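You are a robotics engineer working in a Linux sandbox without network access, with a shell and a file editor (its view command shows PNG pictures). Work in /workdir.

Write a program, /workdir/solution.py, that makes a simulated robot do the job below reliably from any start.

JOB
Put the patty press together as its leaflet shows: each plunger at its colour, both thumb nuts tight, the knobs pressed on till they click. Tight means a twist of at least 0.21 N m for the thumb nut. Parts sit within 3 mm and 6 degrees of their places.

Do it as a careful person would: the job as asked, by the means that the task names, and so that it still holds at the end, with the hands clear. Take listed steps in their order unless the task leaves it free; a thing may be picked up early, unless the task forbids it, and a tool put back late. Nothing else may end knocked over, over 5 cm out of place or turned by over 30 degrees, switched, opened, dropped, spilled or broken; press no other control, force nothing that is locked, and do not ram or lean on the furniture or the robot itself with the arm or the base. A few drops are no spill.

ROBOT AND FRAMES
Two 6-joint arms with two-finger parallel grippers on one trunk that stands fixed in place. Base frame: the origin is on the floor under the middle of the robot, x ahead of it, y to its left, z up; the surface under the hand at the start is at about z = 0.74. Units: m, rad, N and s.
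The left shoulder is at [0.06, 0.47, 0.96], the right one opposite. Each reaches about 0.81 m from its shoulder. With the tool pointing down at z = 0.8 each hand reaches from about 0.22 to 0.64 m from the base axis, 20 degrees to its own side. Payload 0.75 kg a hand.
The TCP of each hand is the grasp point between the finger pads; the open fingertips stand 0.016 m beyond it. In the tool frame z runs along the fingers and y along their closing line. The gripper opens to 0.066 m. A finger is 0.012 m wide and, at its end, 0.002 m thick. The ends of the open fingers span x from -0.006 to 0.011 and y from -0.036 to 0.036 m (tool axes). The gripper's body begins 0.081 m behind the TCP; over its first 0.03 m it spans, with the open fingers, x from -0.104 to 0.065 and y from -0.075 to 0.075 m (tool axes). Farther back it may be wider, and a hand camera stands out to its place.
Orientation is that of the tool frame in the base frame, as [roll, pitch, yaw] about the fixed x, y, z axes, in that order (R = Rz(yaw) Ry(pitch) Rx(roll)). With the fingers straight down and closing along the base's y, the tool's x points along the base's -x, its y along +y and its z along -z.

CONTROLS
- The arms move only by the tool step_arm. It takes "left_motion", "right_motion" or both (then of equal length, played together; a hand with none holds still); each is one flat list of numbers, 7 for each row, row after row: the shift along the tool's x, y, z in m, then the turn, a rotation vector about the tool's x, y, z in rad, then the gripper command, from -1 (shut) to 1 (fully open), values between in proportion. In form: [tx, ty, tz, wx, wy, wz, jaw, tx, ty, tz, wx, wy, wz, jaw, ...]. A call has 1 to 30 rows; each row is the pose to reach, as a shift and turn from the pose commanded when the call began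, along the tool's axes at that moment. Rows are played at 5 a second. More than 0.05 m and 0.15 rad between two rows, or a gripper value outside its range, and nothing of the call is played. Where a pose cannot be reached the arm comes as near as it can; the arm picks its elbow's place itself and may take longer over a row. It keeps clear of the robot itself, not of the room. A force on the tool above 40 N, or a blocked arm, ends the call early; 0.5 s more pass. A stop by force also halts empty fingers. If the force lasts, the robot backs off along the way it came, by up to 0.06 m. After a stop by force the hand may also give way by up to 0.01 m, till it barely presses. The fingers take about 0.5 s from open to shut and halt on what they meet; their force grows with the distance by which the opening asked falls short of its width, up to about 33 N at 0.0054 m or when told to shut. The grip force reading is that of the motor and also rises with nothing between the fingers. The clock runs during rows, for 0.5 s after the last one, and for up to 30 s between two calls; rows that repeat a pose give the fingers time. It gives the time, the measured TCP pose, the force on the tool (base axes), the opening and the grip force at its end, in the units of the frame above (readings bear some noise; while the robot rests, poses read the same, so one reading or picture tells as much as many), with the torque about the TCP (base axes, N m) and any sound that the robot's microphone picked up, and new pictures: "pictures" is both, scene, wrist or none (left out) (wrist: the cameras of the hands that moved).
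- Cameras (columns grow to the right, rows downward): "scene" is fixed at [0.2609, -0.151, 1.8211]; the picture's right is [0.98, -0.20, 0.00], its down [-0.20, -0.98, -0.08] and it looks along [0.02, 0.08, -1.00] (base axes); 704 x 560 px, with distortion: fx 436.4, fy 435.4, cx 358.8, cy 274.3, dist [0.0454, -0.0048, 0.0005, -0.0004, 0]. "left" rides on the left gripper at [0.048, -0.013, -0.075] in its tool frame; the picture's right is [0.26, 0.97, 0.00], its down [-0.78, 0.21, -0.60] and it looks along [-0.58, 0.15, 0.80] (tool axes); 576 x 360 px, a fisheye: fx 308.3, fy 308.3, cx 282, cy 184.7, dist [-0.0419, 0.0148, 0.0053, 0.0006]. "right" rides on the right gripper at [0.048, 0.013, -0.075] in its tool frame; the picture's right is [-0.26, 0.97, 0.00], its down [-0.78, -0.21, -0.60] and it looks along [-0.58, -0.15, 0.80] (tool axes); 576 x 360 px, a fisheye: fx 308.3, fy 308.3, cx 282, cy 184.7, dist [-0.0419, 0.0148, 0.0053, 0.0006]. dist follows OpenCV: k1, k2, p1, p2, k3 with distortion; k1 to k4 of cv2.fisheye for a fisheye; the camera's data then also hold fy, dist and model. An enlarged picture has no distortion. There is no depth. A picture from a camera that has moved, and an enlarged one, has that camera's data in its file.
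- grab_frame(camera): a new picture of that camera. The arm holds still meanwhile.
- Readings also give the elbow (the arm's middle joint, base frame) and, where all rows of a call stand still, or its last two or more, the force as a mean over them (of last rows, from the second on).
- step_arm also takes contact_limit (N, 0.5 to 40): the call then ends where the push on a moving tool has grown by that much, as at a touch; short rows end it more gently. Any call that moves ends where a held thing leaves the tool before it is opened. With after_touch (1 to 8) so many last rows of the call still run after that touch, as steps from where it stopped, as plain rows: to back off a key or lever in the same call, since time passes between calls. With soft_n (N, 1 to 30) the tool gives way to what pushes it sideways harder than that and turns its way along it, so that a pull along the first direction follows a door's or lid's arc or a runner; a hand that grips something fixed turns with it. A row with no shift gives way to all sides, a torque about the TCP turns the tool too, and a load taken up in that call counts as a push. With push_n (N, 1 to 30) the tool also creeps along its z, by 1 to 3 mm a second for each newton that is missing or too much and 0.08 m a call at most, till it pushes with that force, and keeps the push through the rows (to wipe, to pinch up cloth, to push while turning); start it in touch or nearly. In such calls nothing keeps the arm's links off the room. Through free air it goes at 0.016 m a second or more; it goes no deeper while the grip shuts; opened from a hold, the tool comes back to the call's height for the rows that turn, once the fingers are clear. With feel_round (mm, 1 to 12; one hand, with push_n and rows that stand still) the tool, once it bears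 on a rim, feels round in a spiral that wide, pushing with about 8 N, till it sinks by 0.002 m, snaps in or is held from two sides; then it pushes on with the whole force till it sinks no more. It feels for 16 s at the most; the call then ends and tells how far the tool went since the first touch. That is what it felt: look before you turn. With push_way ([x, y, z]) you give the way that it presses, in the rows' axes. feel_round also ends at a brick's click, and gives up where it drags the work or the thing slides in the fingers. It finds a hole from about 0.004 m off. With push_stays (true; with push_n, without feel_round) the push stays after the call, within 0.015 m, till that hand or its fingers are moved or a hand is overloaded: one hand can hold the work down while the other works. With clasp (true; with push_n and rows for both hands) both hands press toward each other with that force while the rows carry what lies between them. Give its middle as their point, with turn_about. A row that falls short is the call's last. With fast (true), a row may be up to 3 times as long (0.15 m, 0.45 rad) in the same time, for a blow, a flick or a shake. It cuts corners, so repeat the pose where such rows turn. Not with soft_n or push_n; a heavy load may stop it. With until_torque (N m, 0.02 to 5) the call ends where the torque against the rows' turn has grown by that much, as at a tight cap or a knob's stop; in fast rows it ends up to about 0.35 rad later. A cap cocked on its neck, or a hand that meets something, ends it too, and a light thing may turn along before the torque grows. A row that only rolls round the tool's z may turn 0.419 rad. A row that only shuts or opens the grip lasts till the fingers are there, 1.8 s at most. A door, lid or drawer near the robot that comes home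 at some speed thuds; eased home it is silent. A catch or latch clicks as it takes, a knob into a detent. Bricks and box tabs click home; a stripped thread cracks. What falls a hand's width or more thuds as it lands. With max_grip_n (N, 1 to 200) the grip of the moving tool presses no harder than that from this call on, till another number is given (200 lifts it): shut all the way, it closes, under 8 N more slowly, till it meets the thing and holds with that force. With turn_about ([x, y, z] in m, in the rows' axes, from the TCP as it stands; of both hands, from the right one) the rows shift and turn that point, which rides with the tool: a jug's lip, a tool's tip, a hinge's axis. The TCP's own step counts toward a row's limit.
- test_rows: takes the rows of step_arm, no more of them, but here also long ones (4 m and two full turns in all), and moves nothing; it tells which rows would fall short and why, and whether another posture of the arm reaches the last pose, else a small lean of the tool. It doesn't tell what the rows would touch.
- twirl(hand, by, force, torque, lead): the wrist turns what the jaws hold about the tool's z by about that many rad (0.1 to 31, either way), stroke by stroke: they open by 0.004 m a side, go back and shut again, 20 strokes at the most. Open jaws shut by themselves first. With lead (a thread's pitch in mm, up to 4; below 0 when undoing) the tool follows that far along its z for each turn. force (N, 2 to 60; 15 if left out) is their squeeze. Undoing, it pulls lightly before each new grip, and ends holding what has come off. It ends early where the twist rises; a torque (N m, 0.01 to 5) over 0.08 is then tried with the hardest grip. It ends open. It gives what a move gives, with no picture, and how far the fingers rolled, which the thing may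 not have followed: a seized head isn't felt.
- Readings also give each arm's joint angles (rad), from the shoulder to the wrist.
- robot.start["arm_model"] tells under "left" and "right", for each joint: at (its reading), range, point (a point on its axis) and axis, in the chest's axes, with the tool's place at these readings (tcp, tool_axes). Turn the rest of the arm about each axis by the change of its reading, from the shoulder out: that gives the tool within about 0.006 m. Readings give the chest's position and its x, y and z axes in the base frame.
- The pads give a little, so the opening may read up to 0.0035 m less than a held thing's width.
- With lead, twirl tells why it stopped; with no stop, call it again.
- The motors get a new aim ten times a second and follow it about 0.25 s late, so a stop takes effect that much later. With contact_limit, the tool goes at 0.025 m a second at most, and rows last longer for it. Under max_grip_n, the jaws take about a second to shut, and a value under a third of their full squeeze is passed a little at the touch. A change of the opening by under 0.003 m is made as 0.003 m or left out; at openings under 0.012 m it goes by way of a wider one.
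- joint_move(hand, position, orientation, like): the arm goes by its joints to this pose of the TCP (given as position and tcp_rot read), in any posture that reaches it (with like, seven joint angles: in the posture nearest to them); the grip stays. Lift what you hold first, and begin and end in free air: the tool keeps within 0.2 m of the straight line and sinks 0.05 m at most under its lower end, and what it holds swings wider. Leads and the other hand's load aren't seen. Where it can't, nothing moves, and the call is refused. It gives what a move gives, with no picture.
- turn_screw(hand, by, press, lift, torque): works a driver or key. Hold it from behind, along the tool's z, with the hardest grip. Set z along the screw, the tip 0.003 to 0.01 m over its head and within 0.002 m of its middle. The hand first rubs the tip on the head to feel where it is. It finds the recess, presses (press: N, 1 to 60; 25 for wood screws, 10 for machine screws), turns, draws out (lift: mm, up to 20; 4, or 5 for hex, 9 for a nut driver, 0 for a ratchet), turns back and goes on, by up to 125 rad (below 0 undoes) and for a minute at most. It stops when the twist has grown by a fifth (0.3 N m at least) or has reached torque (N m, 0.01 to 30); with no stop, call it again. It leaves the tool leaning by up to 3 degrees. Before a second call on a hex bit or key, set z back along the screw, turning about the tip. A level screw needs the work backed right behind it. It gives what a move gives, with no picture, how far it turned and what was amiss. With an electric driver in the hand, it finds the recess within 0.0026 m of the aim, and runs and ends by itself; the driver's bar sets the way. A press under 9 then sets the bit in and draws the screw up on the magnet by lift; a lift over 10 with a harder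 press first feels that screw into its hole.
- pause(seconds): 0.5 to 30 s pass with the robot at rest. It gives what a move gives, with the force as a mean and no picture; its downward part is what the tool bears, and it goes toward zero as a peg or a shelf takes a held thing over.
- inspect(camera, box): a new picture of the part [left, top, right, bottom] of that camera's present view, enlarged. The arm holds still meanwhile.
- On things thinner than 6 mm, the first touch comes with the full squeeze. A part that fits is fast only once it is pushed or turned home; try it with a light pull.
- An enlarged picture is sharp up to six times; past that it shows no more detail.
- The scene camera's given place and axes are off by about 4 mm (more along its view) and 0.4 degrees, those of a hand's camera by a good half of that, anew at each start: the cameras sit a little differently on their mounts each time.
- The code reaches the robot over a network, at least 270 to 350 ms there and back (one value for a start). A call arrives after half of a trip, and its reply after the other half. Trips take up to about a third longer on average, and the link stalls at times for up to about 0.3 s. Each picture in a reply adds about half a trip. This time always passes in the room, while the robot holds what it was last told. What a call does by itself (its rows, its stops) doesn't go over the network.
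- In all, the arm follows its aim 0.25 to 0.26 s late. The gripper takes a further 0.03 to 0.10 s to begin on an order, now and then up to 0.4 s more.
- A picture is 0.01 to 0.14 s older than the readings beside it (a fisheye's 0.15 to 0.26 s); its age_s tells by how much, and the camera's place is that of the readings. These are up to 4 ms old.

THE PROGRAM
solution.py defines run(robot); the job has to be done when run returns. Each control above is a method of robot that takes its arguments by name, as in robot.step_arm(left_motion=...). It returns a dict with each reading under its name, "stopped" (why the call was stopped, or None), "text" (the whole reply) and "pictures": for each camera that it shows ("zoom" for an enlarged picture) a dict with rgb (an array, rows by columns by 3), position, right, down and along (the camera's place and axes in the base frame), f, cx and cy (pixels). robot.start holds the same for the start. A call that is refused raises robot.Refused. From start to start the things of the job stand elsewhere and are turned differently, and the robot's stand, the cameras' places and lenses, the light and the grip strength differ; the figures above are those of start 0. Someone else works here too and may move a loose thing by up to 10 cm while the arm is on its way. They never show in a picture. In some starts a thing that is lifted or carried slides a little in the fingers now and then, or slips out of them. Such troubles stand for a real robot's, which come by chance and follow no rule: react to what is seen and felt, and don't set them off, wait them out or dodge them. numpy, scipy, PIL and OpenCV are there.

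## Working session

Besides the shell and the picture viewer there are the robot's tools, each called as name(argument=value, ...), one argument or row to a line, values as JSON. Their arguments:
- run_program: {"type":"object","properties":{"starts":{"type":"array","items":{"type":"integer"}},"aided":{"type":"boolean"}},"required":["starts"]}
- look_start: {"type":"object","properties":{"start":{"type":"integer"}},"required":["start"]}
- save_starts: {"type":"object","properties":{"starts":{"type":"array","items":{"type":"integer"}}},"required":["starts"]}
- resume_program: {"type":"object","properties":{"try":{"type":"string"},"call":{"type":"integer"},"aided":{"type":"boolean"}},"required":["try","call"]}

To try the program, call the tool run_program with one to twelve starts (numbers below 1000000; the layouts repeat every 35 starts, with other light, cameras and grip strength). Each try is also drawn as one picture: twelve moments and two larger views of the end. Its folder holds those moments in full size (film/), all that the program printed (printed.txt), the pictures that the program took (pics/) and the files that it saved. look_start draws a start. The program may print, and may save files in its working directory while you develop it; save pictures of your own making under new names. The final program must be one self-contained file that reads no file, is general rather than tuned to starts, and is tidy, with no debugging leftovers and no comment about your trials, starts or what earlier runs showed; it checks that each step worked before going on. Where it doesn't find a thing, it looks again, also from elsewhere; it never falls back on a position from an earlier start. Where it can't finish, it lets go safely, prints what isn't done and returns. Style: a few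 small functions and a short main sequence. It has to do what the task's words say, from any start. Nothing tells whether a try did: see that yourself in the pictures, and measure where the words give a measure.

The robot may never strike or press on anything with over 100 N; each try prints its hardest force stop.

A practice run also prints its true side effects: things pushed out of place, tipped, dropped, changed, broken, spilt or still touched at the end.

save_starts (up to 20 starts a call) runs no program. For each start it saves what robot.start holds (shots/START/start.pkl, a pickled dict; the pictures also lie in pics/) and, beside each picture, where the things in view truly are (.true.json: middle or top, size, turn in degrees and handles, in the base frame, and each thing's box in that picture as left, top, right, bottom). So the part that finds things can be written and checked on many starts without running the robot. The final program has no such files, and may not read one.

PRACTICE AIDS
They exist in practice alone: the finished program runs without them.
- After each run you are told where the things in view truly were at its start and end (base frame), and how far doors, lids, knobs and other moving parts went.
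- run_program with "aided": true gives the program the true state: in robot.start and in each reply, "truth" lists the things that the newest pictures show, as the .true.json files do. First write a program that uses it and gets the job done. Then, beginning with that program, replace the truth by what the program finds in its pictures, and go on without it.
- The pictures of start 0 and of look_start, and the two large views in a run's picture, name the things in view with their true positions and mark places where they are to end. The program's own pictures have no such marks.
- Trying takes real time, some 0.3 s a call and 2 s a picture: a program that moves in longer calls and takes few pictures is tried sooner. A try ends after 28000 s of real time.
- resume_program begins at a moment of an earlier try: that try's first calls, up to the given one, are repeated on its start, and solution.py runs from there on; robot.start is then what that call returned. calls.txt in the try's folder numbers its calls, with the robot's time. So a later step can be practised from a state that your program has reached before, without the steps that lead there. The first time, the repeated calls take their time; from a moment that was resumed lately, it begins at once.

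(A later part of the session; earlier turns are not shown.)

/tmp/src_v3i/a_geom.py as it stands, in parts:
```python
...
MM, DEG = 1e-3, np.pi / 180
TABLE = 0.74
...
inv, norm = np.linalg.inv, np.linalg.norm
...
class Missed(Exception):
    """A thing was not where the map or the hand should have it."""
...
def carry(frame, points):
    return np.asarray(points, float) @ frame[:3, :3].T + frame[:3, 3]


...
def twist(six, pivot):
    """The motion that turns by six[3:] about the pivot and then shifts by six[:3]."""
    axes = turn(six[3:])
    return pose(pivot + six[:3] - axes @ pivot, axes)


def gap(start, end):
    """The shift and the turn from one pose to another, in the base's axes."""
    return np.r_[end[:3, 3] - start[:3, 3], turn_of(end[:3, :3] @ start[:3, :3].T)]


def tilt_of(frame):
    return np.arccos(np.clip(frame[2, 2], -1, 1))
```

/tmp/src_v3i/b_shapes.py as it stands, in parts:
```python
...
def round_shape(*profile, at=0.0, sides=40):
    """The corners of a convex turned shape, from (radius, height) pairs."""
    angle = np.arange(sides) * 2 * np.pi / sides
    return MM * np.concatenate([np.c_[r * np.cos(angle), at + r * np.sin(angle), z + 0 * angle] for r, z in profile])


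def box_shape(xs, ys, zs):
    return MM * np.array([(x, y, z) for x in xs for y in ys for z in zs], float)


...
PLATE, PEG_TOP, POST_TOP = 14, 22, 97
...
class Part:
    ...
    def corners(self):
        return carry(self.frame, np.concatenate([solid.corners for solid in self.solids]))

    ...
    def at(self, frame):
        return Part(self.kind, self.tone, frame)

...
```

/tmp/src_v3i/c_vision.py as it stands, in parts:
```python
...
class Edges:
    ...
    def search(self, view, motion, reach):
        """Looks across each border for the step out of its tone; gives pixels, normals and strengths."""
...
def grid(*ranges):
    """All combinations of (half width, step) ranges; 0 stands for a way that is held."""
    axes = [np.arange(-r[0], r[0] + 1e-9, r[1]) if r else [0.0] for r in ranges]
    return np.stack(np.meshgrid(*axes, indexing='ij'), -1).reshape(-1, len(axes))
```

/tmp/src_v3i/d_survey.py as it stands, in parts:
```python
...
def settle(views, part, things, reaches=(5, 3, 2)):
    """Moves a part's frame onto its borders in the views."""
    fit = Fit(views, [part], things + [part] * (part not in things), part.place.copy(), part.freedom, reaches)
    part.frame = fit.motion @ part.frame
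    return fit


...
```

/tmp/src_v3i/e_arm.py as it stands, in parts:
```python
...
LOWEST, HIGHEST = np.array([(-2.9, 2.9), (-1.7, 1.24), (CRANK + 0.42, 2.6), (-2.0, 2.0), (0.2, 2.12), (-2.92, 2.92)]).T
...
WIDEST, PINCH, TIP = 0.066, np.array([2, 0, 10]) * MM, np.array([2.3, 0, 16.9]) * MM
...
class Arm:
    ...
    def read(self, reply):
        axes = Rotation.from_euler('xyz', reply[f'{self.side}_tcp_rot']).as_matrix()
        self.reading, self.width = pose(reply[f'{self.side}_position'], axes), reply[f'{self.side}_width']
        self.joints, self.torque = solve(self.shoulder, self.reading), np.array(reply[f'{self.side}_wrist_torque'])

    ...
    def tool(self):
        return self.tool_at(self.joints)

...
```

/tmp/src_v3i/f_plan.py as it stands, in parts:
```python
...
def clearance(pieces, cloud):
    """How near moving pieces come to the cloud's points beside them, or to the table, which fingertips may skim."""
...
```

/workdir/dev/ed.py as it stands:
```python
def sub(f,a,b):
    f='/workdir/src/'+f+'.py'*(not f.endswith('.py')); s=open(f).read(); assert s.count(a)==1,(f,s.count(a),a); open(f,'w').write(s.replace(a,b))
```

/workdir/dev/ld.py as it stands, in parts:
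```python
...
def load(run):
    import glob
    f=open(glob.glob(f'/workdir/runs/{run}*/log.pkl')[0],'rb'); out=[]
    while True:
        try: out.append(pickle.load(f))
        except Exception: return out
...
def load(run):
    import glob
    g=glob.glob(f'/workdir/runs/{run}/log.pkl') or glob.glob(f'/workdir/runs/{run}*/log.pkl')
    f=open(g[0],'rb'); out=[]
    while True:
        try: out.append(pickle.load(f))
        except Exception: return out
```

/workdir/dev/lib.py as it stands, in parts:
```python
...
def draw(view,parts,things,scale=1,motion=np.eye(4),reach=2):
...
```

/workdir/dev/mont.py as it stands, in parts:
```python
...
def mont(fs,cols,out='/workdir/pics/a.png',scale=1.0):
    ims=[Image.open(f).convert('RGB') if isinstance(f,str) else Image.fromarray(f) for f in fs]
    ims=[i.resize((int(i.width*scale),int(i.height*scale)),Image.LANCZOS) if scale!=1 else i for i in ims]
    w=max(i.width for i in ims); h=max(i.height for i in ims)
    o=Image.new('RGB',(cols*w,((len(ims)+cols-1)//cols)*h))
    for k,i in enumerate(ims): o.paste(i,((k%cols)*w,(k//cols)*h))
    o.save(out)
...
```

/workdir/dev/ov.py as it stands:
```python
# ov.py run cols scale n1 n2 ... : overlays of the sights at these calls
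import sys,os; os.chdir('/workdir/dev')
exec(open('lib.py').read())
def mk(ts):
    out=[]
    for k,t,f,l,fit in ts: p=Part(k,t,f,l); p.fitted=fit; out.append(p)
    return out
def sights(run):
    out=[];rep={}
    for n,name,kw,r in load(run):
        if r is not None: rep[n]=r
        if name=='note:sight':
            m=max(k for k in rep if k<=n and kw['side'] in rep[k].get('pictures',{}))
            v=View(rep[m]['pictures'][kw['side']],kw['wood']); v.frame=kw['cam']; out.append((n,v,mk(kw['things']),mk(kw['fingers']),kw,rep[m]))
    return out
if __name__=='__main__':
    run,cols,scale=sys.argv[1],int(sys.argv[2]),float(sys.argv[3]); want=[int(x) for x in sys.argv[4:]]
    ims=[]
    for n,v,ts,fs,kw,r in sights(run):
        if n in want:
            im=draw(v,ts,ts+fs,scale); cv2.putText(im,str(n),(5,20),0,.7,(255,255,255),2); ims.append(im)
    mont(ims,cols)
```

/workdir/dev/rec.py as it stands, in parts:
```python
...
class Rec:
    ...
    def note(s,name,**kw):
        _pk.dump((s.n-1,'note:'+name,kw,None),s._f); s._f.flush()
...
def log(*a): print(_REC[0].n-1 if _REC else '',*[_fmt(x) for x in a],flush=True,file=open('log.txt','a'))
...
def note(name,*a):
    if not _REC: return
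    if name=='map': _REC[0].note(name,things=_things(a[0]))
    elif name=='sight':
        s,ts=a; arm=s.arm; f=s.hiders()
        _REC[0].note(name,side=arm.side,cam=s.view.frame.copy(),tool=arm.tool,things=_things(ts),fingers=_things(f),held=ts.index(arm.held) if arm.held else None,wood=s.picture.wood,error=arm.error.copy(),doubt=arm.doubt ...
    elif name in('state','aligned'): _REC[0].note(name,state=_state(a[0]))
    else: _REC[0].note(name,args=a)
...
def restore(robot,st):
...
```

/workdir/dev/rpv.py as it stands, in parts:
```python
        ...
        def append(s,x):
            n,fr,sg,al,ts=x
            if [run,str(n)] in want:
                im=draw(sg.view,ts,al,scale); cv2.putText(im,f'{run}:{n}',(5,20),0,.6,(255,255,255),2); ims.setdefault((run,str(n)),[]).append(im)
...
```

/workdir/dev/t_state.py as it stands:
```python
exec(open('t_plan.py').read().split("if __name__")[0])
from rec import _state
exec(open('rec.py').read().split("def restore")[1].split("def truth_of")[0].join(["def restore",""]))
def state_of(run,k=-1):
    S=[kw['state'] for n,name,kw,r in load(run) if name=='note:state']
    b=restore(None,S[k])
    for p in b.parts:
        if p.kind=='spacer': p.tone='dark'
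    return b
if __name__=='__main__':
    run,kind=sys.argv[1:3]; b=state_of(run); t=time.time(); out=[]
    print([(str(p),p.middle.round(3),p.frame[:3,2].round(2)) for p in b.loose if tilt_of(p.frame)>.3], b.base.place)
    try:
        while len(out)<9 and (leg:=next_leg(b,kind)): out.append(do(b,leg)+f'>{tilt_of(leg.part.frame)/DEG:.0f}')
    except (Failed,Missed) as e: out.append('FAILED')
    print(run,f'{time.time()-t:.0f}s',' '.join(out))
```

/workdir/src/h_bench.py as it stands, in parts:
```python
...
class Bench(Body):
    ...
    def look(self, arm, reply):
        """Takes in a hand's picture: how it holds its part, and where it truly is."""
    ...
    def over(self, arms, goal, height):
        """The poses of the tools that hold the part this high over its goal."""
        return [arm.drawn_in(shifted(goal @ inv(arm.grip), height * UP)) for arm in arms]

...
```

```bash
cd /workdir/dev; export OMP_NUM_THREADS=1; cp /tmp/src_v3i/h_bench.py ../src/h_bench.py; cat > tmp3.py <<'EOF'
exec(open('ov.py').read().split("if __name__")[0])
exec(open("rec.py").read().split("def restore")[1].split("def truth_of")[0].join(["def restore",""]))
run=sys.argv[1]; lo,hi=int(sys.argv[2]),int(sys.argv[3])
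st=None
for n,name,kw,r in load(run):
    if n>hi: break
    if name=='note:aligned' and n>=lo:
        st=kw['state']; b=restore(None,st); arm=[a for a in b.arms if a.held][0]
        cloud=b.cloud(arm.held)
        print('aligned',n,'pinch in part',(carry(inv(arm.grip),PINCH)*1e3).round(1))
    elif r is not None and st and name=='step_arm':
        arm.read(r)
        body=arm.body(arm.tool,arm.width)
        top=carry(inv(arm.tool)@b.base.frame,round_shape((3,POST_TOP),at=118))
        print(n,np.round([clearance([p],cloud)*1e3 for p in body],1),'foot',round(((arm.tool@arm.grip)[2,3]-TABLE)*1e3-14,1),'tips',round((min(p.corners[:,2].min() for p in body[:2])-TABLE)*1e3-14,1),'post',(top[top[:,2].argmin()]*1e3).round(1),'F',r[arm.side+'_wrist_force'],r[arm.side+'_wrist_torque'])
EOF
timeout 250 python tmp3.py 046_start142 85 107;timeout 250 python tmp3.py 045_start72 90 100; timeout 250 python tmp3.py 045_start212 100 105; cat ../src/d_survey.py
```

```text
aligned 89 pinch in part [ 1.5 -1.5  9.5]
90 [30.8 12.4 10.1] foot 7.9 tips 9.2 post [-21.  -10.  -71.4] F [3.9, -3.9, -2.1] [-0.08, 0.0, 0.03]
91 [30.6 12.8  8.4] foot 5.7 tips 7.0 post [-19.5  -9.4 -73.2] F [-0.9, 1.1, 3.1] [0.21, 0.2, 0.04]
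92 [16.7 11.9  6.9] foot 3.6 tips 4.8 post [-18.5 -10.5 -74.7] F [10.3, -9.8, 4.4] [0.66, 0.22, -0.05]
93 [16.5 12.1  7.1] foot 3.8 tips 5.2 post [-18.7 -10.2 -74.5] F [-13.8, 13.7, 0.5] [-0.05, -0.05, -0.05]
94 [30.4 13.  17.1] foot 15.0 tips 16.3 post [-23.6  -9.5 -64.5] F [10.9, -9.7, -2.6] [0.09, 0.06, 0.06]
95 [32.2 10.8 11.8] foot 9.0 tips 10.3 post [-19.6 -11.5 -69.8] F [3.1, -3.8, -1.8] [0.04, 0.01, 0.03]
96 [30.9 12.3 13.6] foot 11.3 tips 12.6 post [-21.8 -10.  -67.9] F [-7.0, 6.3, -0.8] [-0.08, -0.04, 0.0]
97 [31.6 11.8  9.4] foot 6.3 tips 7.6 post [-19.2 -10.5 -72.2] F [0.6, -0.8, -0.7] [-0.07, 0.0, 0.05]
aligned 97 pinch in part [ 1.3 -1.4  9.7]
98 [16.4 12.3  7.1] foot 4.0 tips 5.6 post [-18.7 -10.  -74.5] F [8.0, -7.3, 3.7] [0.46, 0.36, -0.1]
99 [16.5 12.3  7. ] foot 3.8 tips 5.2 post [-18.9 -10.  -74.6] F [5.1, -5.9, 6.0] [0.43, 0.18, -0.06]
100 [16.5 12.   7. ] foot 3.9 tips 5.3 post [-18.9 -10.4 -74.6] F [8.2, -7.2, 5.0] [1.05, 0.31, -0.18]
101 [30.9 12.3 15.9] foot 13.2 tips 14.7 post [-22.4 -10.2 -65.6] F [3.1, -3.4, -3.2] [0.02, -0.09, -0.02]
102 [32.6 10.7 14.4] foot 12.0 tips 13.4 post [-22.  -12.  -67.2] F [-6.5, 5.6, -0.8] [-0.1, -0.01, 0.09]
103 [30.9 11.9 12.4] foot 9.1 tips 10.6 post [-19.8 -10.5 -69.2] F [2.3, -2.3, -1.2] [0.09, 0.01, -0.08]
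104 [31.8 11.3 12.6] foot 8.9 tips 10.4 post [-19.2 -11.5 -69. ] F [-0.4, -0.5, -1.5] [0.0, -0.06, -0.08]
aligned 104 pinch in part [ 1.1 -1.6  9.5]
105 [16.6 12.6  8. ] foot 5.1 tips 6.4 post [-18.9  -9.6 -73.5] F [-10.2, 10.6, 1.1] [-0.06, -0.05, -0.04]
106 [17.  12.   7.1] foot 3.7 tips 5.0 post [-18.7 -10.3 -74.5] F [-1.4, -1.0, 3.9] [0.01, -0.3, 0.18]
107 [17.1 12.2  6.9] foot 4.0 tips 5.4 post [-19.2 -10.5 -74.7] F [-10.9, 8.6, 1.2] [-0.01, -0.03, 0.07]
aligned 97 pinch in part [-4.2 -1.1 12.5]
98 [18.2 11.3  5.5] foot 1.6 tips 5.8 post [-23.  -11.3 -76.1] F [-0.9, 0.0, -0.3] [-0.07, -0.01, 0.01]
99 [18.3 11.1  3.5] foot -0.5 tips 3.8 post [-21.9 -11.1 -78. ] F [-5.0, 5.2, 1.6] [-0.11, -0.05, 0.05]
100 [26.5 18.9  3.6] foot -0.6 tips 3.7 post [-21.9 -11.3 -78. ] F [-5.6, 5.5, 1.2] [-0.01, -0.06, 0.01]
aligned 102 pinch in part [-0.4  0.7 10.8]
103 [32.1 11.3 11.3] foot 8.3 tips 10.9 post [-21.2 -11.5 -70.3] F [-3.8, 4.0, 1.0] [0.03, 0.08, -0.02]
104 [18.8 11.6  6.6] foot 2.9 tips 5.5 post [-18.5 -11.1 -75. ] F [3.5, -1.4, 0.7] [0.18, 0.14, 0.0]
105 [26.8 19.2  6.8] foot 3.0 tips 5.5 post [-18.6 -11.  -74.8] F [-7.3, 7.2, 1.1] [-0.03, -0.08, -0.01]
# ---------------------------------------------------------------- finding the parts from above

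AREA, CELL = ((0.2, -0.55), (0.86, 0.68)), 1.5 * MM
LEVELS = np.arange(14, 300, 15) * MM
COUNTS, ALL_THINGS = {'disc': 3, 'ring': 3, 'spacer': 2, 'nut': 2}, 18
# the share of its border that a part has to show for no other way of resting to be tried
SURE = 0.8
NEARBY = grid(*[(15 * MM, 1.5 * MM)] * 2, 0, 0, 0, 0)
# kind, tone, and the heights and the radius (mm) of its widest round
ROUND_PARTS = [('disc', 'teal', (10,), 23.5), ('ring', 'grey', (42,), 28), ('spacer', 'dark', (3, 53), 11),
               *[('plunger', tone, (8,), 23.5) for tone in COLOURS],
               *[('knob', tone, (20,), 18) for tone in COLOURS], ('nut', 'brass', (15,), 15)]


class Plan:
    """Views from one place, flattened onto level planes over the working area."""

    xy = np.stack(np.meshgrid(*[np.arange(low, high, CELL) for low, high in zip(*AREA)], indexing='ij'), -1)

    def __init__(self, views):
        self.views, self.eye, self.levels = views, views[0].eye, {}
        self.wood = grown(grown(self.likeness('wood', 0) > 0.5, -3), 3)
        self.table = grown(self.patch([self.xy[grown(self.wood, -12)]]), 12)

    def likeness(self, tone, height):
        if height not in self.levels:
            points = np.dstack([self.xy, np.full(self.xy.shape[:2], TABLE + height * MM)])
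            rgb = self.levels[height] = np.zeros(points.shape, np.float32)
            for view in self.views:
                pixels = view.project(points)
                np.copyto(rgb, view.sample(pixels), where=view.covers(pixels, 1)[..., None])
        return likeness(self.levels[height], tone).astype(np.float32)

    def view_of(self, part):
        return min(self.views, key=lambda view: abs(view.project(part.middle) / view.size - 0.5).max())

    def along_sight(self, points, level):
        """Where the lines of sight through some points meet a level."""
        return self.eye + (points - self.eye) * (self.eye[2] - level) / np.maximum(self.eye[2] - points[..., 2:], 0.01)

    def in_line(self, part, other):
        """Whether a part's middle is seen against another thing."""
        return overlap(part.at(shifted(part.frame, self.along_sight(part.middle, other.middle[2]) - part.middle)), other)

    def patch(self, hulls):
        """The cells within the convex outlines of some sets of points."""
        mask = np.zeros(self.xy.shape[:2], np.uint8)
        for points in filter(len, hulls):
            cells = np.round((points[:, :2] - self.xy[0, 0]) / CELL).astype(np.int32)
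            cv2.fillConvexPoly(mask, cv2.convexHull(cells[:, ::-1].copy()), 1)
        return mask > 0

    def hidden_by(self, things):
        return grown(self.patch(self.along_sight(carry(thing.frame, solid.corners), TABLE)
                                for thing in things for solid in thing.solids), 3)

    def peaks(self, score, count, apart):
        score = score.copy()
        for _ in range(count):
            at = np.unravel_index(np.argmax(score), score.shape)
            if score[at] > 0.15:
                yield self.xy[at], score[at]
            score[norm(self.xy - self.xy[at], axis=2) < apart] = 0


def grown(mask, by):
    """The mask grown by so many mm, or shrunk."""
    if by < 0:
        return ~grown(~mask, -by)
    return distance_transform_edt(~mask, CELL / MM) <= by if mask.any() else mask


def band_mean(image, inner, outer):
    """The mean over a round band (mm) about each cell of a plan."""
    span = np.arange(-int(outer * MM / CELL) - 1, int(outer * MM / CELL) + 2) * CELL / MM
    distance = np.hypot(span[:, None], span)
    kernel = ((distance >= inner) & (distance <= outer)).astype(np.float32)
    return cv2.filter2D(image, -1, kernel / kernel.sum())


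def round_score(plan, kind, tone, height, radius):
    like = plan.likeness(tone, height)
    if kind == 'ring':
        score = (band_mean(like, 25.3, 27.7) - band_mean(like, 30, 34)) * band_mean(plan.likeness('hole', height), 0, 18)
    elif kind == 'nut':
        score = (band_mean(like, 6, 14) - band_mean(like, 18, 22)) * band_mean(plan.likeness('hole', height), 0, 2.5)
    else:
        score = np.minimum(band_mean(like, 0, radius / 2), band_mean(like, 0.75 * radius, radius - 1))
        score -= band_mean(like, radius + 1.5, radius + 5.5)
    return score * ramp(band_mean(plan.likeness('wood', 0), radius + 5, radius + 25), 0.15, 0.45)


def settle(views, part, things, reaches=(5, 3, 2)):
    """Moves a part's frame onto its borders in the views."""
    fit = Fit(views, [part], things + [part] * (part not in things), part.place.copy(), part.freedom, reaches)
    part.frame = fit.motion @ part.frame
    return fit


def long_blobs(plan, mask, length, width):
    """The frames of the mask's patches that are about this long and wide (mm)."""
    for contour in cv2.findContours(mask.astype(np.uint8), cv2.RETR_EXTERNAL, cv2.CHAIN_APPROX_NONE)[0]:
        corners = plan.xy[0, 0] + CELL * cv2.boxPoints(cv2.minAreaRect(contour))[:, ::-1]
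        short, long = sorted([corners[1] - corners[0], corners[2] - corners[1]], key=norm)
        if abs(norm(long) / MM - length) < 0.12 * length and abs(norm(short) / MM - width) < 0.3 * width + 3:
            yield pose([*corners.mean(0), TABLE], turn(UP * np.arctan(-long[0] / (long[1] + 1e-9))))


def find_base(plan):
    """The base, from its row of three coloured labels."""
    tones = [plan.likeness(tone, PLATE) for tone in COLOURS]
    row = cv2.morphologyEx(cv2.morphologyEx(1.0 * (sum(tones) > 0.5), cv2.MORPH_OPEN, np.ones((3, 3))),
                           cv2.MORPH_CLOSE, np.ones((15, 15)))
    found = []
    for frame in long_blobs(plan, row, 182, 13):
        for half_turn in (0, np.pi):
            middle = frame @ pose(axes=turn(UP * half_turn)) @ pose([39 * MM, 0, 0])
            spots = (carry(middle, [(-39 * MM, y * MM, 0) for y in PEGS])[:, :2] - plan.xy[0, 0]) / CELL
            labels = [COLOURS[np.argmax([like[tuple(spot.round().astype(int))] for like in tones])] for spot in spots]
            if len(set(labels)) == 3:
                found.append(Part('base', 'grey', middle, labels))
    return max(found, key=lambda base: settle(plan.views, base, []).quality, default=None)


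def lacking(things, kind, tone):
    return COUNTS.get(kind, 1) - sum((thing.kind, thing.tone) == (kind, tone) for thing in things)


def find_bar(plan, known):
    bars = [Part('bar', 'blue', frame) for frame in long_blobs(plan, plan.likeness('blue', 6) > 0.5, 270, 34)]
    return [bar for bar in bars if settle(plan.views, bar, known).quality > 0.35][:1]


def find_standing(plan, known, foreign, kind, tone, heights, radius, least=SURE):
    """The parts of one sort that stand on the table, upright or upside down, apart from the known things."""
    count, found = lacking(known, kind, tone), []
    scores = np.min([round_score(plan, kind, tone, height, radius) for height in heights], 0)
    for xy, score in plan.peaks(scores, COUNTS.get(kind, 1) + 4, 1.5 * radius * MM):
        part = Part(kind, tone, pose([*xy, TABLE]))
        if not foreign.covers(part) and not any(overlap(part, other) for other in known):
            found.append((settle(plan.views, part, known).quality, score, part))
    found.sort(key=lambda entry: -entry[0] * entry[1])
    if DEBUG: print(kind, tone, [(round(float(s), 2), round(float(t), 2)) for s, t, _ in found])  # dev
    return [right_way_up(plan, part, known) for quality, _, part in found[:count] if quality > least]


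def right_way_up(plan, part, known):
    """The part as it stands, or upside down if that explains the views better."""
    if part.kind not in UNDERSIDES:
        return part
    return max(part, part.resting(180, 0, part.place), key=lambda guess: settle(plan.views, guess, known).merit)


def find_fallen(plan, known, foreign, kind, tone, *sizes):
    """The parts of one sort that may lie, lean or rest on the base, as the best ways to explain the patches of their tone."""
    def worth(guess):
        if guess not in standing:
            guess.frame = best_guess(plan.view_of(guess), [guess], known + [guess], guess.place, NEARBY) @ guess.frame
        fit = settle(plan.views, guess, known, (2,) if guess in standing else (12, 8, 5, 3, 2))
        if DEBUG and fit.quality > .45: print('   ', kind, round(fit.merit), round(fit.quality, 2), round(tilt_of(guess.frame) / DEG), guess.middle.round(3))  # dev
        return (fit.quality - 0.4 - 0.15 * (guess not in standing) - 0.05 * guess.askew) * fit.seen.sum()
    standing, guesses, found = find_standing(plan, known, foreign, kind, tone, *sizes, least=0.4), [], []
    explained = known if tone == 'grey' else [Part('labels', None, known[0].frame), *known[1:]]
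    patches = (plan.likeness(tone, 0) > 0.5) & plan.table & ~foreign.cells & ~plan.hidden_by(explained)
    patches = grown(grown(grown(grown(patches, 3), -6), 14), -11)
    for contour in cv2.findContours(patches.astype(np.uint8), cv2.RETR_EXTERNAL, cv2.CHAIN_APPROX_NONE)[0]:
        middle, radius = cv2.minEnclosingCircle(contour)
        spot = np.r_[plan.xy[0, 0] + CELL * np.array(middle[::-1]), TABLE]
        if 10 * MM < radius * CELL < 65 * MM:
            guesses += rests_at(plan, Part(kind, tone, pose()), spot, known[0])
    for score, guess in sorted(((worth(guess), guess) for guess in standing + guesses), key=lambda pair: -pair[0]):
        if score > 0 and not foreign.covers(guess) and not any(plan.in_line(guess, other) for other in found):
            found.append(guess)
    return sorted(found, key=lambda guess: not any(overlap(guess, part) for part in standing))[:lacking(known, kind, tone)]


def rests_at(plan, part, spot, base):
    """All the ways in which a part may rest, on the table or on the base, so that it is seen against a spot."""
    for tilt, floor in product((0, *RESTS[part.kind], *PROPPED.get(part.kind, ())), (TABLE, TABLE + PLATE * MM)):
        for yaw in np.arange(0, 360, 15 if tilt % 180 else 360) * DEG:
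            middle = part.resting(tilt, yaw, floor * UP).middle
            guess = part.resting(tilt, yaw, np.r_[plan.along_sight(spot, middle[2])[:2], floor])
            if overlap(guess, base, 0) == (floor > TABLE):
                yield guess


def find_parts(plan, known, foreign):
    """The parts that are not yet among the known things. The base comes first in these; without it, no fallen part is sought."""
    things = known + (find_bar(plan, known) if lacking(known, 'bar', 'blue') else [])
    for find, sort in product([find_standing] + [find_fallen] * (not lacking(known, 'base', 'grey')), ROUND_PARTS):
        things += find(plan, things, foreign, *sort) if lacking(things, *sort[:2]) else []
    return things[len(known):]


def overlap(part, other, margin=5 * MM):
    """Whether a part's middle lies within another thing's outline, seen from above."""
    return cv2.pointPolygonTest(cv2.convexHull(other.corners[:, :2].astype(np.float32)), tuple(part.middle[:2]), True) > -margin


def foreign_cells(plan, things):
    """The cells of the table that show neither wood nor any of the things."""
    return binary_fill_holes(plan.table & ~plan.wood & ~plan.hidden_by(things))


class Foreign:
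    """Marks on the table and other people's things, which are taken to be the taller the wider they are."""

    def __init__(self, cells):
        self.cells, self.bulky = cells, grown(grown(cells, -12), 12)
        inward, xy = distance_transform_edt(self.bulky, CELL)[::4, ::4], Plan.xy[::4, ::4]
        top = np.clip(3 * inward, 75 * MM, 0.3)
        layers = [(inward > 0) & (level <= top) & ((level > top - 15 * MM) | (inward < 7 * MM)) for level in LEVELS]
        self.cloud = np.concatenate([np.c_[xy[layer], np.full(layer.sum(), TABLE + level)] for level, layer in zip(LEVELS, layers)])

    def covers(self, part):
        return self.bulky[norm(Plan.xy - part.middle[:2], axis=2) < 5 * MM].any()
```

```bash
cd /workdir; cat > dev/tmp4.py <<'EOF'
import re,glob,os,collections
rows=[]
for d in sorted(glob.glob('/workdir/runs/0[234]*')):
    if int(os.path.basename(d)[:3]) not in (22,24,26,35,40,41,42,44) or not os.path.exists(d+'/log.txt'): continue
    cur=None
    for l in open(d+'/log.txt'):
        m=re.match(r'(\d+) plan ([a-z ]+) ([\d.]+) (.*)',l)
        if m:
            js=re.findall(r'\[(-?[\d.]+) -?[\d.]+\]',m.group(4)); 
            cur=dict(run=os.path.basename(d),n=m.group(1),kind=m.group(2),cost=float(m.group(3)),js=min(map(float,js[0::2])),je=min(map(float,js[1::2])),relay='relay' in l,off=0,lay=int(d.split('start')[1])%35); rows.append(cur)
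        elif cur and ' lower ' in l:
            v=re.search(r'\[\[(-?[\d.]+) (-?[\d.]+)',l); cur['off']=max(cur['off'],round((float(v.group(1))**2+float(v.group(2))**2)**.5,1))
S=[r for r in rows if not r['relay']]
print(len(S),collections.Counter(round(r['je']*20)/20 for r in S if r['je']<.9))
for r in S:
    if r['je']<.76 or r['off']>5.5: print(*r.values())
print('starts',collections.Counter(round(r['js']*20)/20 for r in rows if r['js']<.8))
EOF
python dev/tmp4.py; sed -n 1,60p dev/t_mc.py
```

```text
803 Counter({0.85: 80, 0.9: 77, 0.8: 35, 0.75: 10, 0.7: 8, 0.65: 3})
022_start11 271 green plunger 0.95 1.39 0.88 False 17.7 11
022_start4 119 disc 4.96 1.3 0.68 False 1.4 4
022_start4 245 ring 9.17 1.63 0.72 False 2.1 4
022_start8 68 disc 4.63 1.01 0.65 False 0.5 8
024_start2 74 disc 4.9 0.86 0.7 False 0.8 2
024_start5 49 disc 4.38 1.8 0.74 False 1.2 5
026_start37 76 disc 5.45 0.83 0.66 False 2.5 2
026_start40 49 disc 4.11 2.07 0.69 False 0.7 5
041_start253 71 disc 4.62 1.01 0.65 False 1.0 8
042_start177 48 disc 5.08 0.96 0.74 False 1.1 2
042_start177 63 disc 5.45 0.98 0.68 False 0.9 2
042_start179 702 nut 5.47 1.64 0.75 False 1.8 4
044_start212 75 disc 4.98 0.85 0.69 False 3.5 2
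044_start212 227 disc 5.82 0.84 0.7 False 0 2
044_start212 249 disc 6.86 0.88 0.71 False 2.9 2
starts Counter({0.75: 27, 0.7: 19, 0.65: 13, 0.8: 6})
# t_mc.py pick|plan N layouts..: planner under logged arm errors
exec(open("t_state.py").read().rsplit("if __name__",1)[0])
import copy
LAY,ERR=pickle.load(open('/tmp/mc.pkl','rb'))
def bench_mc(k,i,late=0):
    st,off=LAY[k]; b=restore(None,copy.deepcopy(st)); set_err(b,k,i,late)
    for p in b.parts:
        if p.kind=='spacer': p.tone='dark'
    return b
def set_err(b,k,i,late):
    run,o,E=ERR[i]
    for a,e in zip(b.arms,E[late]): a.error=e.copy(); a.error[6:8]+=LAY[k][1]-o
if __name__=='__main__':
  mode,N=sys.argv[1],int(sys.argv[2]); idx=np.linspace(0,len(ERR)-1,N).round().astype(int)
  for k in map(int,sys.argv[3:]):
    if mode=='pick':
        b=bench_mc(k,0); far=[j for j,p in enumerate(b.parts) if min(norm((p.place-a.shoulder)[:2]) for a in b.arms)>.695]
        for j in far:
            cs=[]
            for i in idx:
                set_err(b,k,i,0); p=b.parts[j]; cl=b.cloud(*b.loose)
                cs.append(min(best_hold(*[Stances(a,p,p.frame,cl)]*2).cost for a in b.arms))
            print(k,p,p.place[:2].round(3),' '.join(f'{c:.0f}' for c in sorted(cs)),flush=True)
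    else:
        for i in idx:
            b=bench_mc(k,i); t=time.time(); out=[]; worst=0; n=0
            for kind in SEATS:
                try:
                    while n<40 and (leg:=next_leg(b,kind)):
                        c=max(h.cost for h in leg.team); s=do(b,leg); n+=1
                        if c>7 or not leg.seated: out.append(s)
                except (Failed,Missed) as e: out.append(f'FAILED {e} {[p.place[:2].round(3) for p in b.loose if p.kind==kind]}'); break
                set_err(b,k,i,1)
            print(k,i,f'{time.time()-t:.0f}s',n,' '.join(out),flush=True)
```

```bash
cd /workdir/dev; export OMP_NUM_THREADS=1; timeout 300 python ov.py 046_start212 2 1.3 155 170 200 230; sed -n 1,228p ../src/c_vision.py
```

```text
# ---------------------------------------------------------------- pictures

WOOD = np.array([1.0, 0.81, 0.58])
EDGE_WEIGHT, FEW = 0.25, 12


def ramp(value, low, high):
    return np.clip((value - low) / (high - low), 0, 1)


def likeness(rgb, tone):
    """How much colours, scaled so that the table reads as WOOD, look like a tone (0 to 1)."""
    if tone[0] == '-':
        return 1 - likeness(rgb, tone[1:])
    red, green, blue = np.moveaxis(np.maximum(rgb, 0) + 0.03, -1, 0)
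    warm, cool = np.log(red / green), np.log(blue / green)
    if tone == 'teal':
        return ramp(warm, 0.0, -0.45) * ramp(cool, -0.45, -0.25) * ramp(cool, 0.35, 0.2)
    if tone == 'green':
        return ramp(warm, 0.0, -0.45) * ramp(cool, -0.15, -0.35)
    if tone == 'blue':
        return ramp(warm, 0.0, -0.35) * ramp(cool, 0.1, 0.3)
    if tone == 'red':
        return ramp(warm, 0.35, 0.7) * ramp(cool, -0.55, -0.35)
    if tone == 'yellow':
        return ramp(cool, -0.42, -0.85) * ramp(warm, -0.2, 0) * ramp(red, 0.15, 0.35)
    if tone == 'brass':
        glare = ramp(green, 1.15, 1.3) * ramp(cool, -0.03, -0.12)
        return np.maximum(glare, ramp(cool, -0.42, -0.7) * ramp(warm, -0.2, 0) * ramp(red, 0.15, 0.35))
    if tone == 'grey':
        return ramp(cool, -0.3, -0.1) * ramp(abs(warm), 0.3, 0.15) * ramp(green, 0.15, 0.45)
    if tone == 'steel':
        return likeness(rgb, 'grey') * ramp(green, 0.3, 0.55)
    if tone == 'black':
        return ramp(red + green + blue, 1.6, 0.9) * ramp(abs(warm), 0.6, 0.4)
    if tone == 'dark':
        return np.maximum(likeness(rgb, 'black'), likeness(rgb, 'grey') * ramp(red + green + blue, 2.1, 1.6))
    if tone == 'hole':
        return ramp(red, 0.65, 0.3)
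    return ramp(abs(warm - 0.21), 0.2, 0.1) * ramp(abs(cool + 0.37), 0.27, 0.17) * ramp(red, 0.25, 0.45)


def wood_colour(rgb, otherwise):
    pixels = rgb[::3, ::3].reshape(-1, 3) + 1.0
    warm, cool = np.log(pixels[:, 0] / pixels[:, 1]), np.log(pixels[:, 2] / pixels[:, 1])
    wood = (warm > 0.04) & (warm < 0.45) & (cool < -0.15) & (cool > -0.65) & (pixels[:, 0] > 60)
    return np.median(pixels[wood], axis=0) if wood.mean() > 0.08 else otherwise


class View:
    """A picture with its camera."""

    def __init__(self, picture, wood=140 * WOOD):
        self.lens = picture
        self.frame = pose(picture['position'], Rotation.from_matrix(
            np.column_stack([picture['right'], picture['down'], picture['along']])).as_matrix())
        self.wood = wood_colour(picture['rgb'], wood)
        self.rgb = cv2.GaussianBlur((picture['rgb'] * (WOOD / self.wood)).astype(np.float32), (0, 0), 0.7)
        self.size, self.tones = np.array(self.rgb.shape[1::-1]), {}

    @property
    def eye(self):
        return self.frame[:3, 3]

    def project(self, points):
        x, y, z = np.moveaxis((points - self.eye) @ self.frame[:3, :3], -1, 0)
        lens, across = self.lens, np.hypot(x, y) + 1e-12
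        if lens.get('model') == 'fisheye':
            angle = np.arctan2(across, z)
            scale = angle * np.polyval([*lens['dist'][::-1], 1], angle ** 2) / across
        else:
            scale = 1 / np.maximum(z, 1e-6)
            scale = scale * np.polyval([*lens.get('dist', (0, 0))[1::-1], 1], (across * scale) ** 2)
        return np.stack([lens['cx'] + lens['f'] * scale * x, lens['cy'] + lens.get('fy', lens['f']) * scale * y], -1)

    def likeness(self, tone):
        if tone not in self.tones:
            self.tones[tone] = cv2.GaussianBlur(likeness(self.rgb, tone).astype(np.float32), (0, 0), 2.0)
        return self.tones[tone]

    def covers(self, pixels, margin=0):
        return ((pixels >= margin) & (pixels <= self.size - 1 - margin)).all(-1)

    def sample(self, pixels, image=None):
        grid = np.clip(pixels, -1, self.size).astype(np.float32)
        return cv2.remap(self.rgb if image is None else image, grid[..., 0], grid[..., 1], cv2.INTER_LINEAR,
                         borderMode=cv2.BORDER_REPLICATE)


def border(view, corners, spacing):
    """Points along a convex shape's border as the view sees it, and the same points nudged outward."""
    sight = corners.mean(0) - view.eye
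    sight /= norm(sight)
    side = np.cross(sight, np.eye(3)[np.argmin(abs(sight))])
    side /= norm(side)
    rays = corners - view.eye
    if (rays @ sight).min() < 0.002:
        return np.zeros((2, 0, 3))
    flat = rays @ np.c_[side, np.cross(sight, side)] / (rays @ sight)[:, None]
    order = cv2.convexHull((1e3 * flat).astype(np.float32), returnPoints=False).ravel()
    start, end = rays[order], rays[np.roll(order, -1)]
    normal = np.cross(end, start)
    span = norm(normal, axis=1) / (norm(start, axis=1) * norm(end, axis=1)) * view.lens['f']
    total = np.r_[0, np.cumsum(span)]
    count = int(np.clip(total[-1] / spacing, 12, 400))
    along = np.interp((np.arange(count) + 0.5) / count * total[-1], total, np.arange(len(total)))
    edge = along.astype(int)
    points = view.eye + start[edge] + (along - edge)[:, None] * (end - start)[edge]
    return np.array([points, points + 0.5 * MM * normal[edge] / norm(normal[edge], axis=1)[:, None]])


class Edges:
    """The borders of some parts that a view should show, given all things that may hide them."""

    def __init__(self, view, parts, things, spacing=4.0):
        found = [(border(view, carry(part.frame, corners), spacing), tone, index)
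                 for index, part in enumerate(parts) for corners, tone in part.outlines(view.eye)]
        points, outside = np.concatenate([pair for pair, _, _ in found], axis=1)
        tones = np.concatenate([[tone] * pair.shape[1] for pair, tone, _ in found])
        owner = np.concatenate([[index] * pair.shape[1] for pair, _, index in found]).astype(int)
        shown = view.covers(view.project(points), 4)
        for thing in things:
            back = inv(thing.frame)
            own = owner == (parts.index(thing) if thing in parts else -1)
            for chosen, margin in ((own & shown, -0.2 * MM), (~own & shown, 1.0 * MM)):
                for solid in thing.solids if chosen.any() else ():
                    shown[chosen] &= ~solid.blocks(carry(back, view.eye), carry(back, points[chosen]), margin)
            alike = shown & (tones == thing.tone) & (thing.tone != 'grey')
            for solid in thing.solids if alike.any() else ():
                shown[alike] &= ~solid.blocks(carry(back, view.eye), carry(back, 3 * outside[alike] - 2 * view.eye), 0)
        self.points, self.outside, self.tones, self.owner = points[shown], outside[shown], tones[shown], owner[shown]

    def in_picture(self, view, motion):
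        pixels = view.project(carry(motion, self.points))
        normals = view.project(carry(motion, self.outside)) - pixels
        return pixels, normals / (norm(normals, axis=1)[:, None] + 1e-12)

    def search(self, view, motion, reach):
        """Looks across each border for the step out of its tone; gives pixels, normals and strengths."""
        pixels, normals = self.in_picture(view, motion)
        steps = np.arange(-np.ceil(reach) - 2.5, np.ceil(reach) + 2.6, 0.5)
        line = view.sample(pixels[:, None] + steps[:, None] * normals[:, None])
        like = np.zeros(line.shape[:2])
        for tone in set(self.tones) - {'any'}:
            like[self.tones == tone] = likeness(line[self.tones == tone], tone)
        slope = norm(line[:, 6:-4] - line[:, 4:-6], axis=2)
        drop = np.where(self.tones[:, None] == 'any', ramp(slope, 0.02, 0.1), np.clip(like[:, 1:-9] - like[:, 9:-1], 0, 1))
        steps, rows = steps[5:-5], np.arange(len(line))
        peak = np.pad((slope[:, 1:-1] >= slope[:, :-2]) & (slope[:, 1:-1] >= slope[:, 2:]), ((0, 0), (1, 1)))
        strength = peak * drop * ramp(slope, 0.01, 0.06)
        best = np.argmax(strength * slope ** 0.3 * (1 - 0.5 * (steps / steps[-1]) ** 2), axis=1).clip(1, len(steps) - 2)
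        before, top, after = (slope[rows, best + k] for k in (-1, 0, 1))
        offset = steps[best] + 0.25 * np.clip((after - before) / (2 * top - before - after + 1e-9), -1, 1)
        found = pixels + offset[:, None] * normals
        return found, normals, ramp(strength[rows, best], 0.1, 0.5) * view.covers(found, 2)


class Fit:
    """The rigid motion about a pivot that brings parts onto their borders in some views.

    spread holds how far (m, rad) each of the six ways is expected to be off (0 holds that way fixed), or is the
    root of their covariance. support tells for each part how much of its expected border was found, seen how
    many points of it were expected, and doubt is the covariance that is left.
    """

    def __init__(self, views, parts, things, pivot, spread, reaches=(8, 4, 2)):
        edges = [(view, Edges(view, parts, things)) for view in views]
        edges = [(view, edge) for view, edge in edges if len(edge.points)]
        self.spread = np.diag(spread) if np.ndim(spread) == 1 else spread
        self.pivot, self.amounts, self.doubt = pivot, np.zeros(6), self.spread @ self.spread.T
        self.seen, self.support = np.zeros(len(parts)), np.zeros(len(parts))
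        if edges:
            for reach in reaches:
                found = [edge.search(view, self.motion, reach) for view, edge in edges]
                for width in (reach / 2, reach / 3, reach / 4):
                    misfit, strength = self.improve(edges, found, max(width, 0.5))
            owner = np.concatenate([edge.owner for _, edge in edges])
            self.seen = np.bincount(owner, minlength=len(parts))
            self.support = np.bincount(owner, strength * (abs(misfit) < 1.5), len(parts)) / np.maximum(self.seen, 1)

    @property
    def motion(self):
        return twist(self.spread @ self.amounts, self.pivot)

    @property
    def quality(self):
        return self.support @ self.seen / self.seen.sum() if self.seen.sum() >= FEW else 0.0

    @property
    def merit(self):
        """How many more of the expected points were found than missed."""
        return (2 * self.support - 1) @ self.seen

    def improve(self, edges, found, width):
        def misfit_at(amounts):
            motion = twist(self.spread @ amounts, self.pivot)
            return np.concatenate([((view.project(carry(motion, edge.points)) - pixels) * normals).sum(1)
                                   for (view, edge), (pixels, normals, _) in zip(edges, found)])
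        misfit, strength = misfit_at(self.amounts), np.concatenate([strength for _, _, strength in found])
        slopes = np.stack([(misfit_at(self.amounts + 1e-4 * way) - misfit) * 1e4 for way in np.eye(6)], 1)
        weight = EDGE_WEIGHT * strength / (1 + (misfit / (2 * width)) ** 2) ** 2
        cover = inv(slopes.T @ (weight[:, None] * slopes) + np.eye(6))
        step = -cover @ (slopes.T @ (weight * misfit) + self.amounts)
        self.amounts, self.doubt = self.amounts + step, self.spread @ cover @ self.spread.T
        return misfit + slopes @ step, strength


def best_guess(view, parts, things, pivot, guesses):
    """Of many motions (rows of six), the one that lays the parts' borders best onto the picture."""
    edges = Edges(view, parts, things, spacing=10.0)
    if not len(edges.points):
        return np.eye(4)
    _, normals = edges.in_picture(view, np.eye(4))
    turned = np.einsum('gij,nj->gni', Rotation.from_rotvec(guesses[:, 3:]).as_matrix(), edges.points - pivot)
    pixels, score = view.project(turned + pivot + guesses[:, None, :3]), -norm(guesses, axis=1)
    for tone in set(edges.tones) - {'any'}:
        like, pick = view.likeness(tone), edges.tones == tone
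        at, out = pixels[:, pick], 3 * normals[pick]
        score += ((view.sample(at - out, like) - view.sample(at + out, like)) * view.covers(at)).sum(1)
    return twist(guesses[np.argmax(score)], pivot)


def grid(*ranges):
    """All combinations of (half width, step) ranges; 0 stands for a way that is held."""
    axes = [np.arange(-r[0], r[0] + 1e-9, r[1]) if r else [0.0] for r in ranges]
    return np.stack(np.meshgrid(*axes, indexing='ij'), -1).reshape(-1, len(axes))
```

View /workdir/pics/a.png

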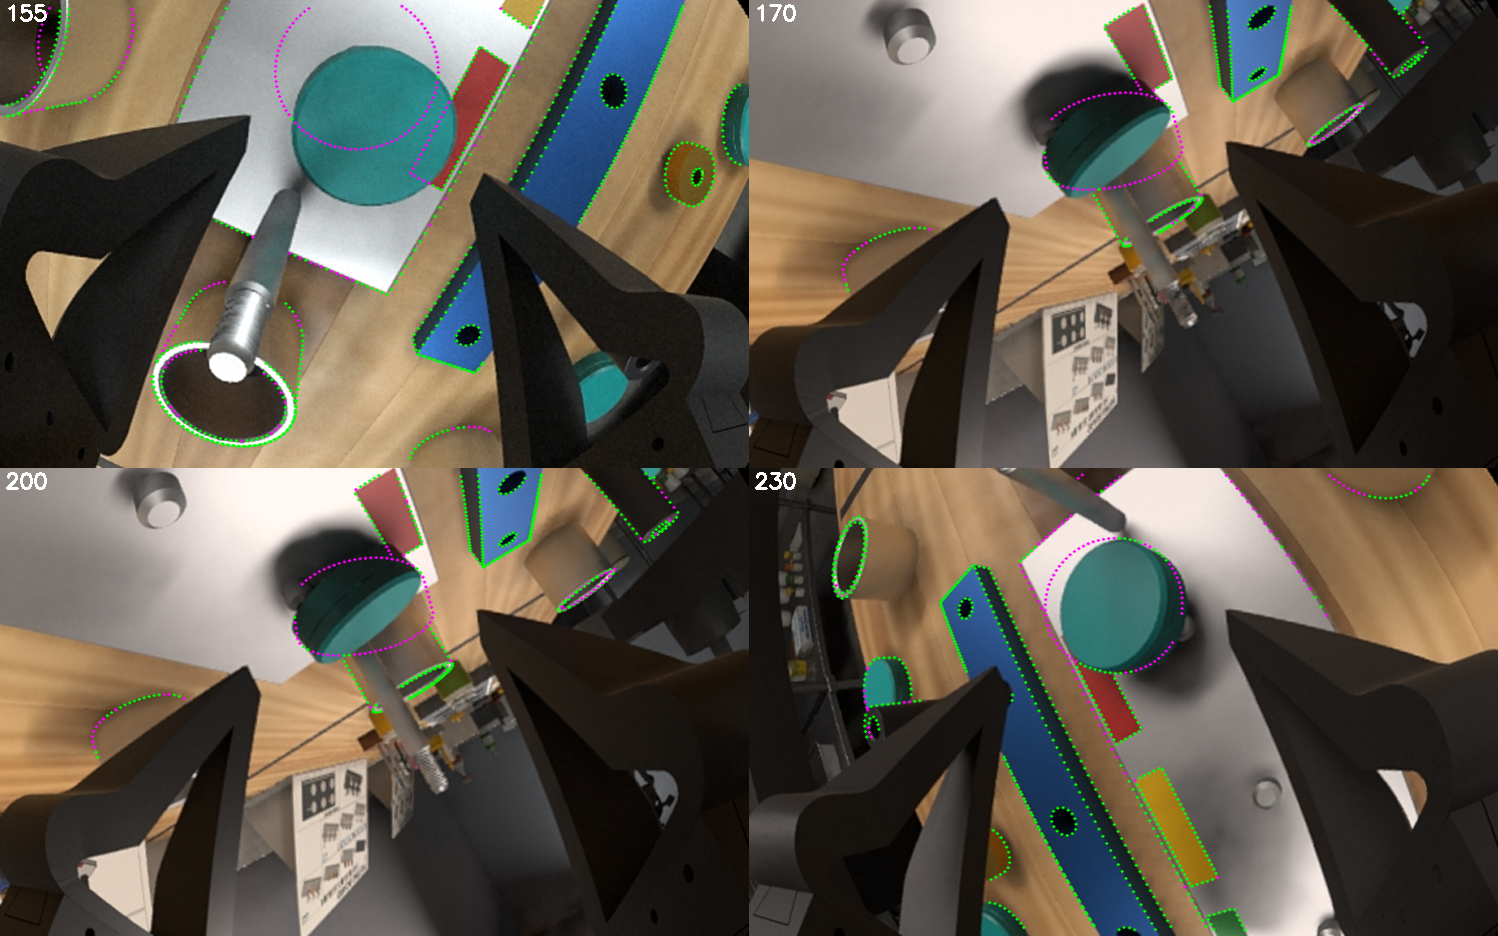

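```bash
cd /workdir/dev; export OMP_NUM_THREADS=1; python - <<'EOF'
from ed import sub
sub('b_shapes','''             box_shape((0, 66), (-30, 30), (-100, -70)), box_shape((-32, 32), (-30, 30), (-230, -81))],''','''             box_shape((-17, 66), (-30, 30), (-100, -70)), box_shape((-32, 32), (-30, 30), (-230, -81))],''')
sub('f_plan','''        steepness = 0.75 if frame is part.frame else 0.99
''','''        self.arriving = frame is not part.frame
        steepness = 0.99 if self.arriving else 0.75
''')
sub('f_plan','''        tight = np.maximum(0, 0.25 - np.minimum(joints - LOWEST, HIGHEST - joints).min(0)) @ (0, 0, 7, 2, 2, 3)
''','''        spare = np.minimum(joints - LOWEST, HIGHEST - joints).min(0)
        tight = np.maximum(0, 0.25 - spare) @ (0, 0, 7, 2, 2, 3) + 40 * max(0, 0.13 - spare[2]) * self.arriving
''')
sub('h_bench','''            note('aligned', self)  # dev
''','''            note('aligned', self)  # dev
            if any(norm(gap(end @ arm.grip, goal)[:2]) > 4 * MM for arm, end in zip(arms, self.over(arms, goal, 0))):
                raise Missed(f'the {arms[0].held} is held so that its place is out of reach')
''')
sub('g_sight','''    def refit(self, part, things):''','''    def find_tilt(self, part, things):
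        """Gives a propped part the tilt that suits the picture best, which is hard to tell from above; gives the change."""
        before, others = part.frame, self.hiders() + [thing for thing in things if thing is not part]
        guesses = [part.at(twist(six, part.middle) @ before) for six in TILTED]
        part.frame = max(guesses, key=lambda guess: settle([self.view], guess, others, (16, 10, 6, 3, 2)).merit).frame
        return tilt_of(inv(before) @ part.frame)

    def refit(self, part, things):''')
sub('g_sight','''TURNED = grid(0, 0, 0, *[(8 * DEG, 1.33 * DEG)] * 3)
''','''TURNED = grid(0, 0, 0, *[(8 * DEG, 1.33 * DEG)] * 3)
TILTED = grid(0, 0, 0, *[(30 * DEG, 10 * DEG)] * 2, 0)
''')
EOF
cat > tmp5.py <<'EOF'
exec(open('ov.py').read().split("if __name__")[0])
import time
ims=[]
for run,ns in (('046_start212',(170,185,200,215,230,231)),('046_start142',(166,181,182))):
  for n,v,ts,fs,kw,r in sights(run):
    if n in ns:
        class S(Sight):
            def __init__(s): pass
            view=v
            def hiders(s): return fs
        p=[t for t in ts[1:] if t.askew and not t.fitted][0]; t=time.time()
        ch=S().find_tilt(p,ts); t=time.time()-t; q=S().refit(p,ts)
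        T=min((x for x in r['truth'] if 'disc' in x['name']),key=lambda x:norm(x['centre']-p.middle))
        print(run,n,round(ch/DEG),round(q,2),round(tilt_of(p.frame)/DEG),(carry(inv(ts[0].frame),p.middle)*1e3).round(1),p.frame[:3,2].round(2),(np.array(T['centre'])-(.52,-.075,.74))*1e3,T['tilt'],round(t,1))
        ims.append(draw(v,ts,ts+fs,1))
mont(ims,3)
EOF
timeout 500 python tmp5.py
```

```text
046_start212 170 30 0.7 12 [-12.4  82.1  25.5] [-0.14  0.15  0.98] [-13.  82.  26.] 12 0.5
046_start212 185 30 0.69 12 [-12.4  82.2  25.6] [-0.14  0.15  0.98] [-13.  82.  26.] 12 0.5
046_start212 200 30 0.66 12 [-12.5  82.2  25.5] [-0.14  0.15  0.98] [-13.  82.  26.] 12 0.5
046_start212 215 30 0.7 12 [-12.5  82.   25.7] [-0.15  0.15  0.98] [-13.  82.  26.] 12 0.5
046_start212 230 28 0.96 12 [-12.1  81.4  26.2] [-0.13  0.15  0.98] [-13.  82.  26.] 12 0.5
046_start212 231 29 0.94 12 [-12.2  81.3  26. ] [-0.14  0.15  0.98] [-13.  82.  26.] 12 0.6
046_start142 166 15 0.77 0 [-17.6  90.1  21.6] [-0. -0.  1.] [-18.  90.  21.] 0 0.6
046_start142 181 13 0.91 3 [-17.1  90.   22.9] [-0.02  0.05  1.  ] [-18.  90.  21.] 0 0.5
046_start142 182 10 0.9 1 [-17.1  89.8  22.5] [-0.01  0.01  1.  ] [-18.  90.  21.] 0 0.6
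```

```bash
cd /workdir/dev; export OMP_NUM_THREADS=1; python - <<'EOF'
from ed import sub
sub('h_bench','''            if any(norm(gap(end @ arm.grip, goal)[:2]) > 4 * MM for arm, end in zip(arms, self.over(arms, goal, 0))):
                raise Missed(f'the {arms[0].held} is held so that its place is out of reach')
''','')
sub('h_bench','''            for arm, end in zip(arms, self.over(arms, goal, 0)):
                self.look(arm, reply)
                arm.aim = end
''','''            for arm in arms:
                self.look(arm, reply)
                arm.aim, = self.over([arm], goal, 0)
                if norm(gap(arm.aim @ arm.grip, goal)[:2]) > 4 * MM:
                    raise Missed(f'the {arm.held} is held so that its place is out of reach')
''')
sub('h_bench','''            belief = arm.error, arm.doubt
            if self.look(arm, reply).refit(part, self.things) < 0.4:
''','''            belief, sight = (arm.error, arm.doubt), self.look(arm, reply)
            if part.upright and part.askew and not part.fitted and sight.find_tilt(part, self.things) > 10 * DEG:
                raise Missed(f'the {part} leans otherwise than it seemed')
            if sight.refit(part, self.things) < 0.4:
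''')
EOF
rm -rf /tmp/src_v3j; cp -r ../src /tmp/src_v3j; ls -la /tmp/mc.pkl; timeout 570 python t_mc.py plan 2 2 4 5 8 0 1 3 6 7
```

```text
-rw-r--r-- 1 agent agent 1684430 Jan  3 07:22 /tmp/mc.pkl
2 0 150s 21 di*:0,0h11(0) di*:20,20h11(1) di:44,44h11(8) ri:44,44h35(10) ri*:0,0h29(0) sp*:24,24h41(1)
2 51 144s 21 di*:0,0h11(0) di*:20,20h11(1) di:44,44h11(8) ri:44,44h35(10) ri*:0,0h29(0) sp*:24,24h41(1)
```

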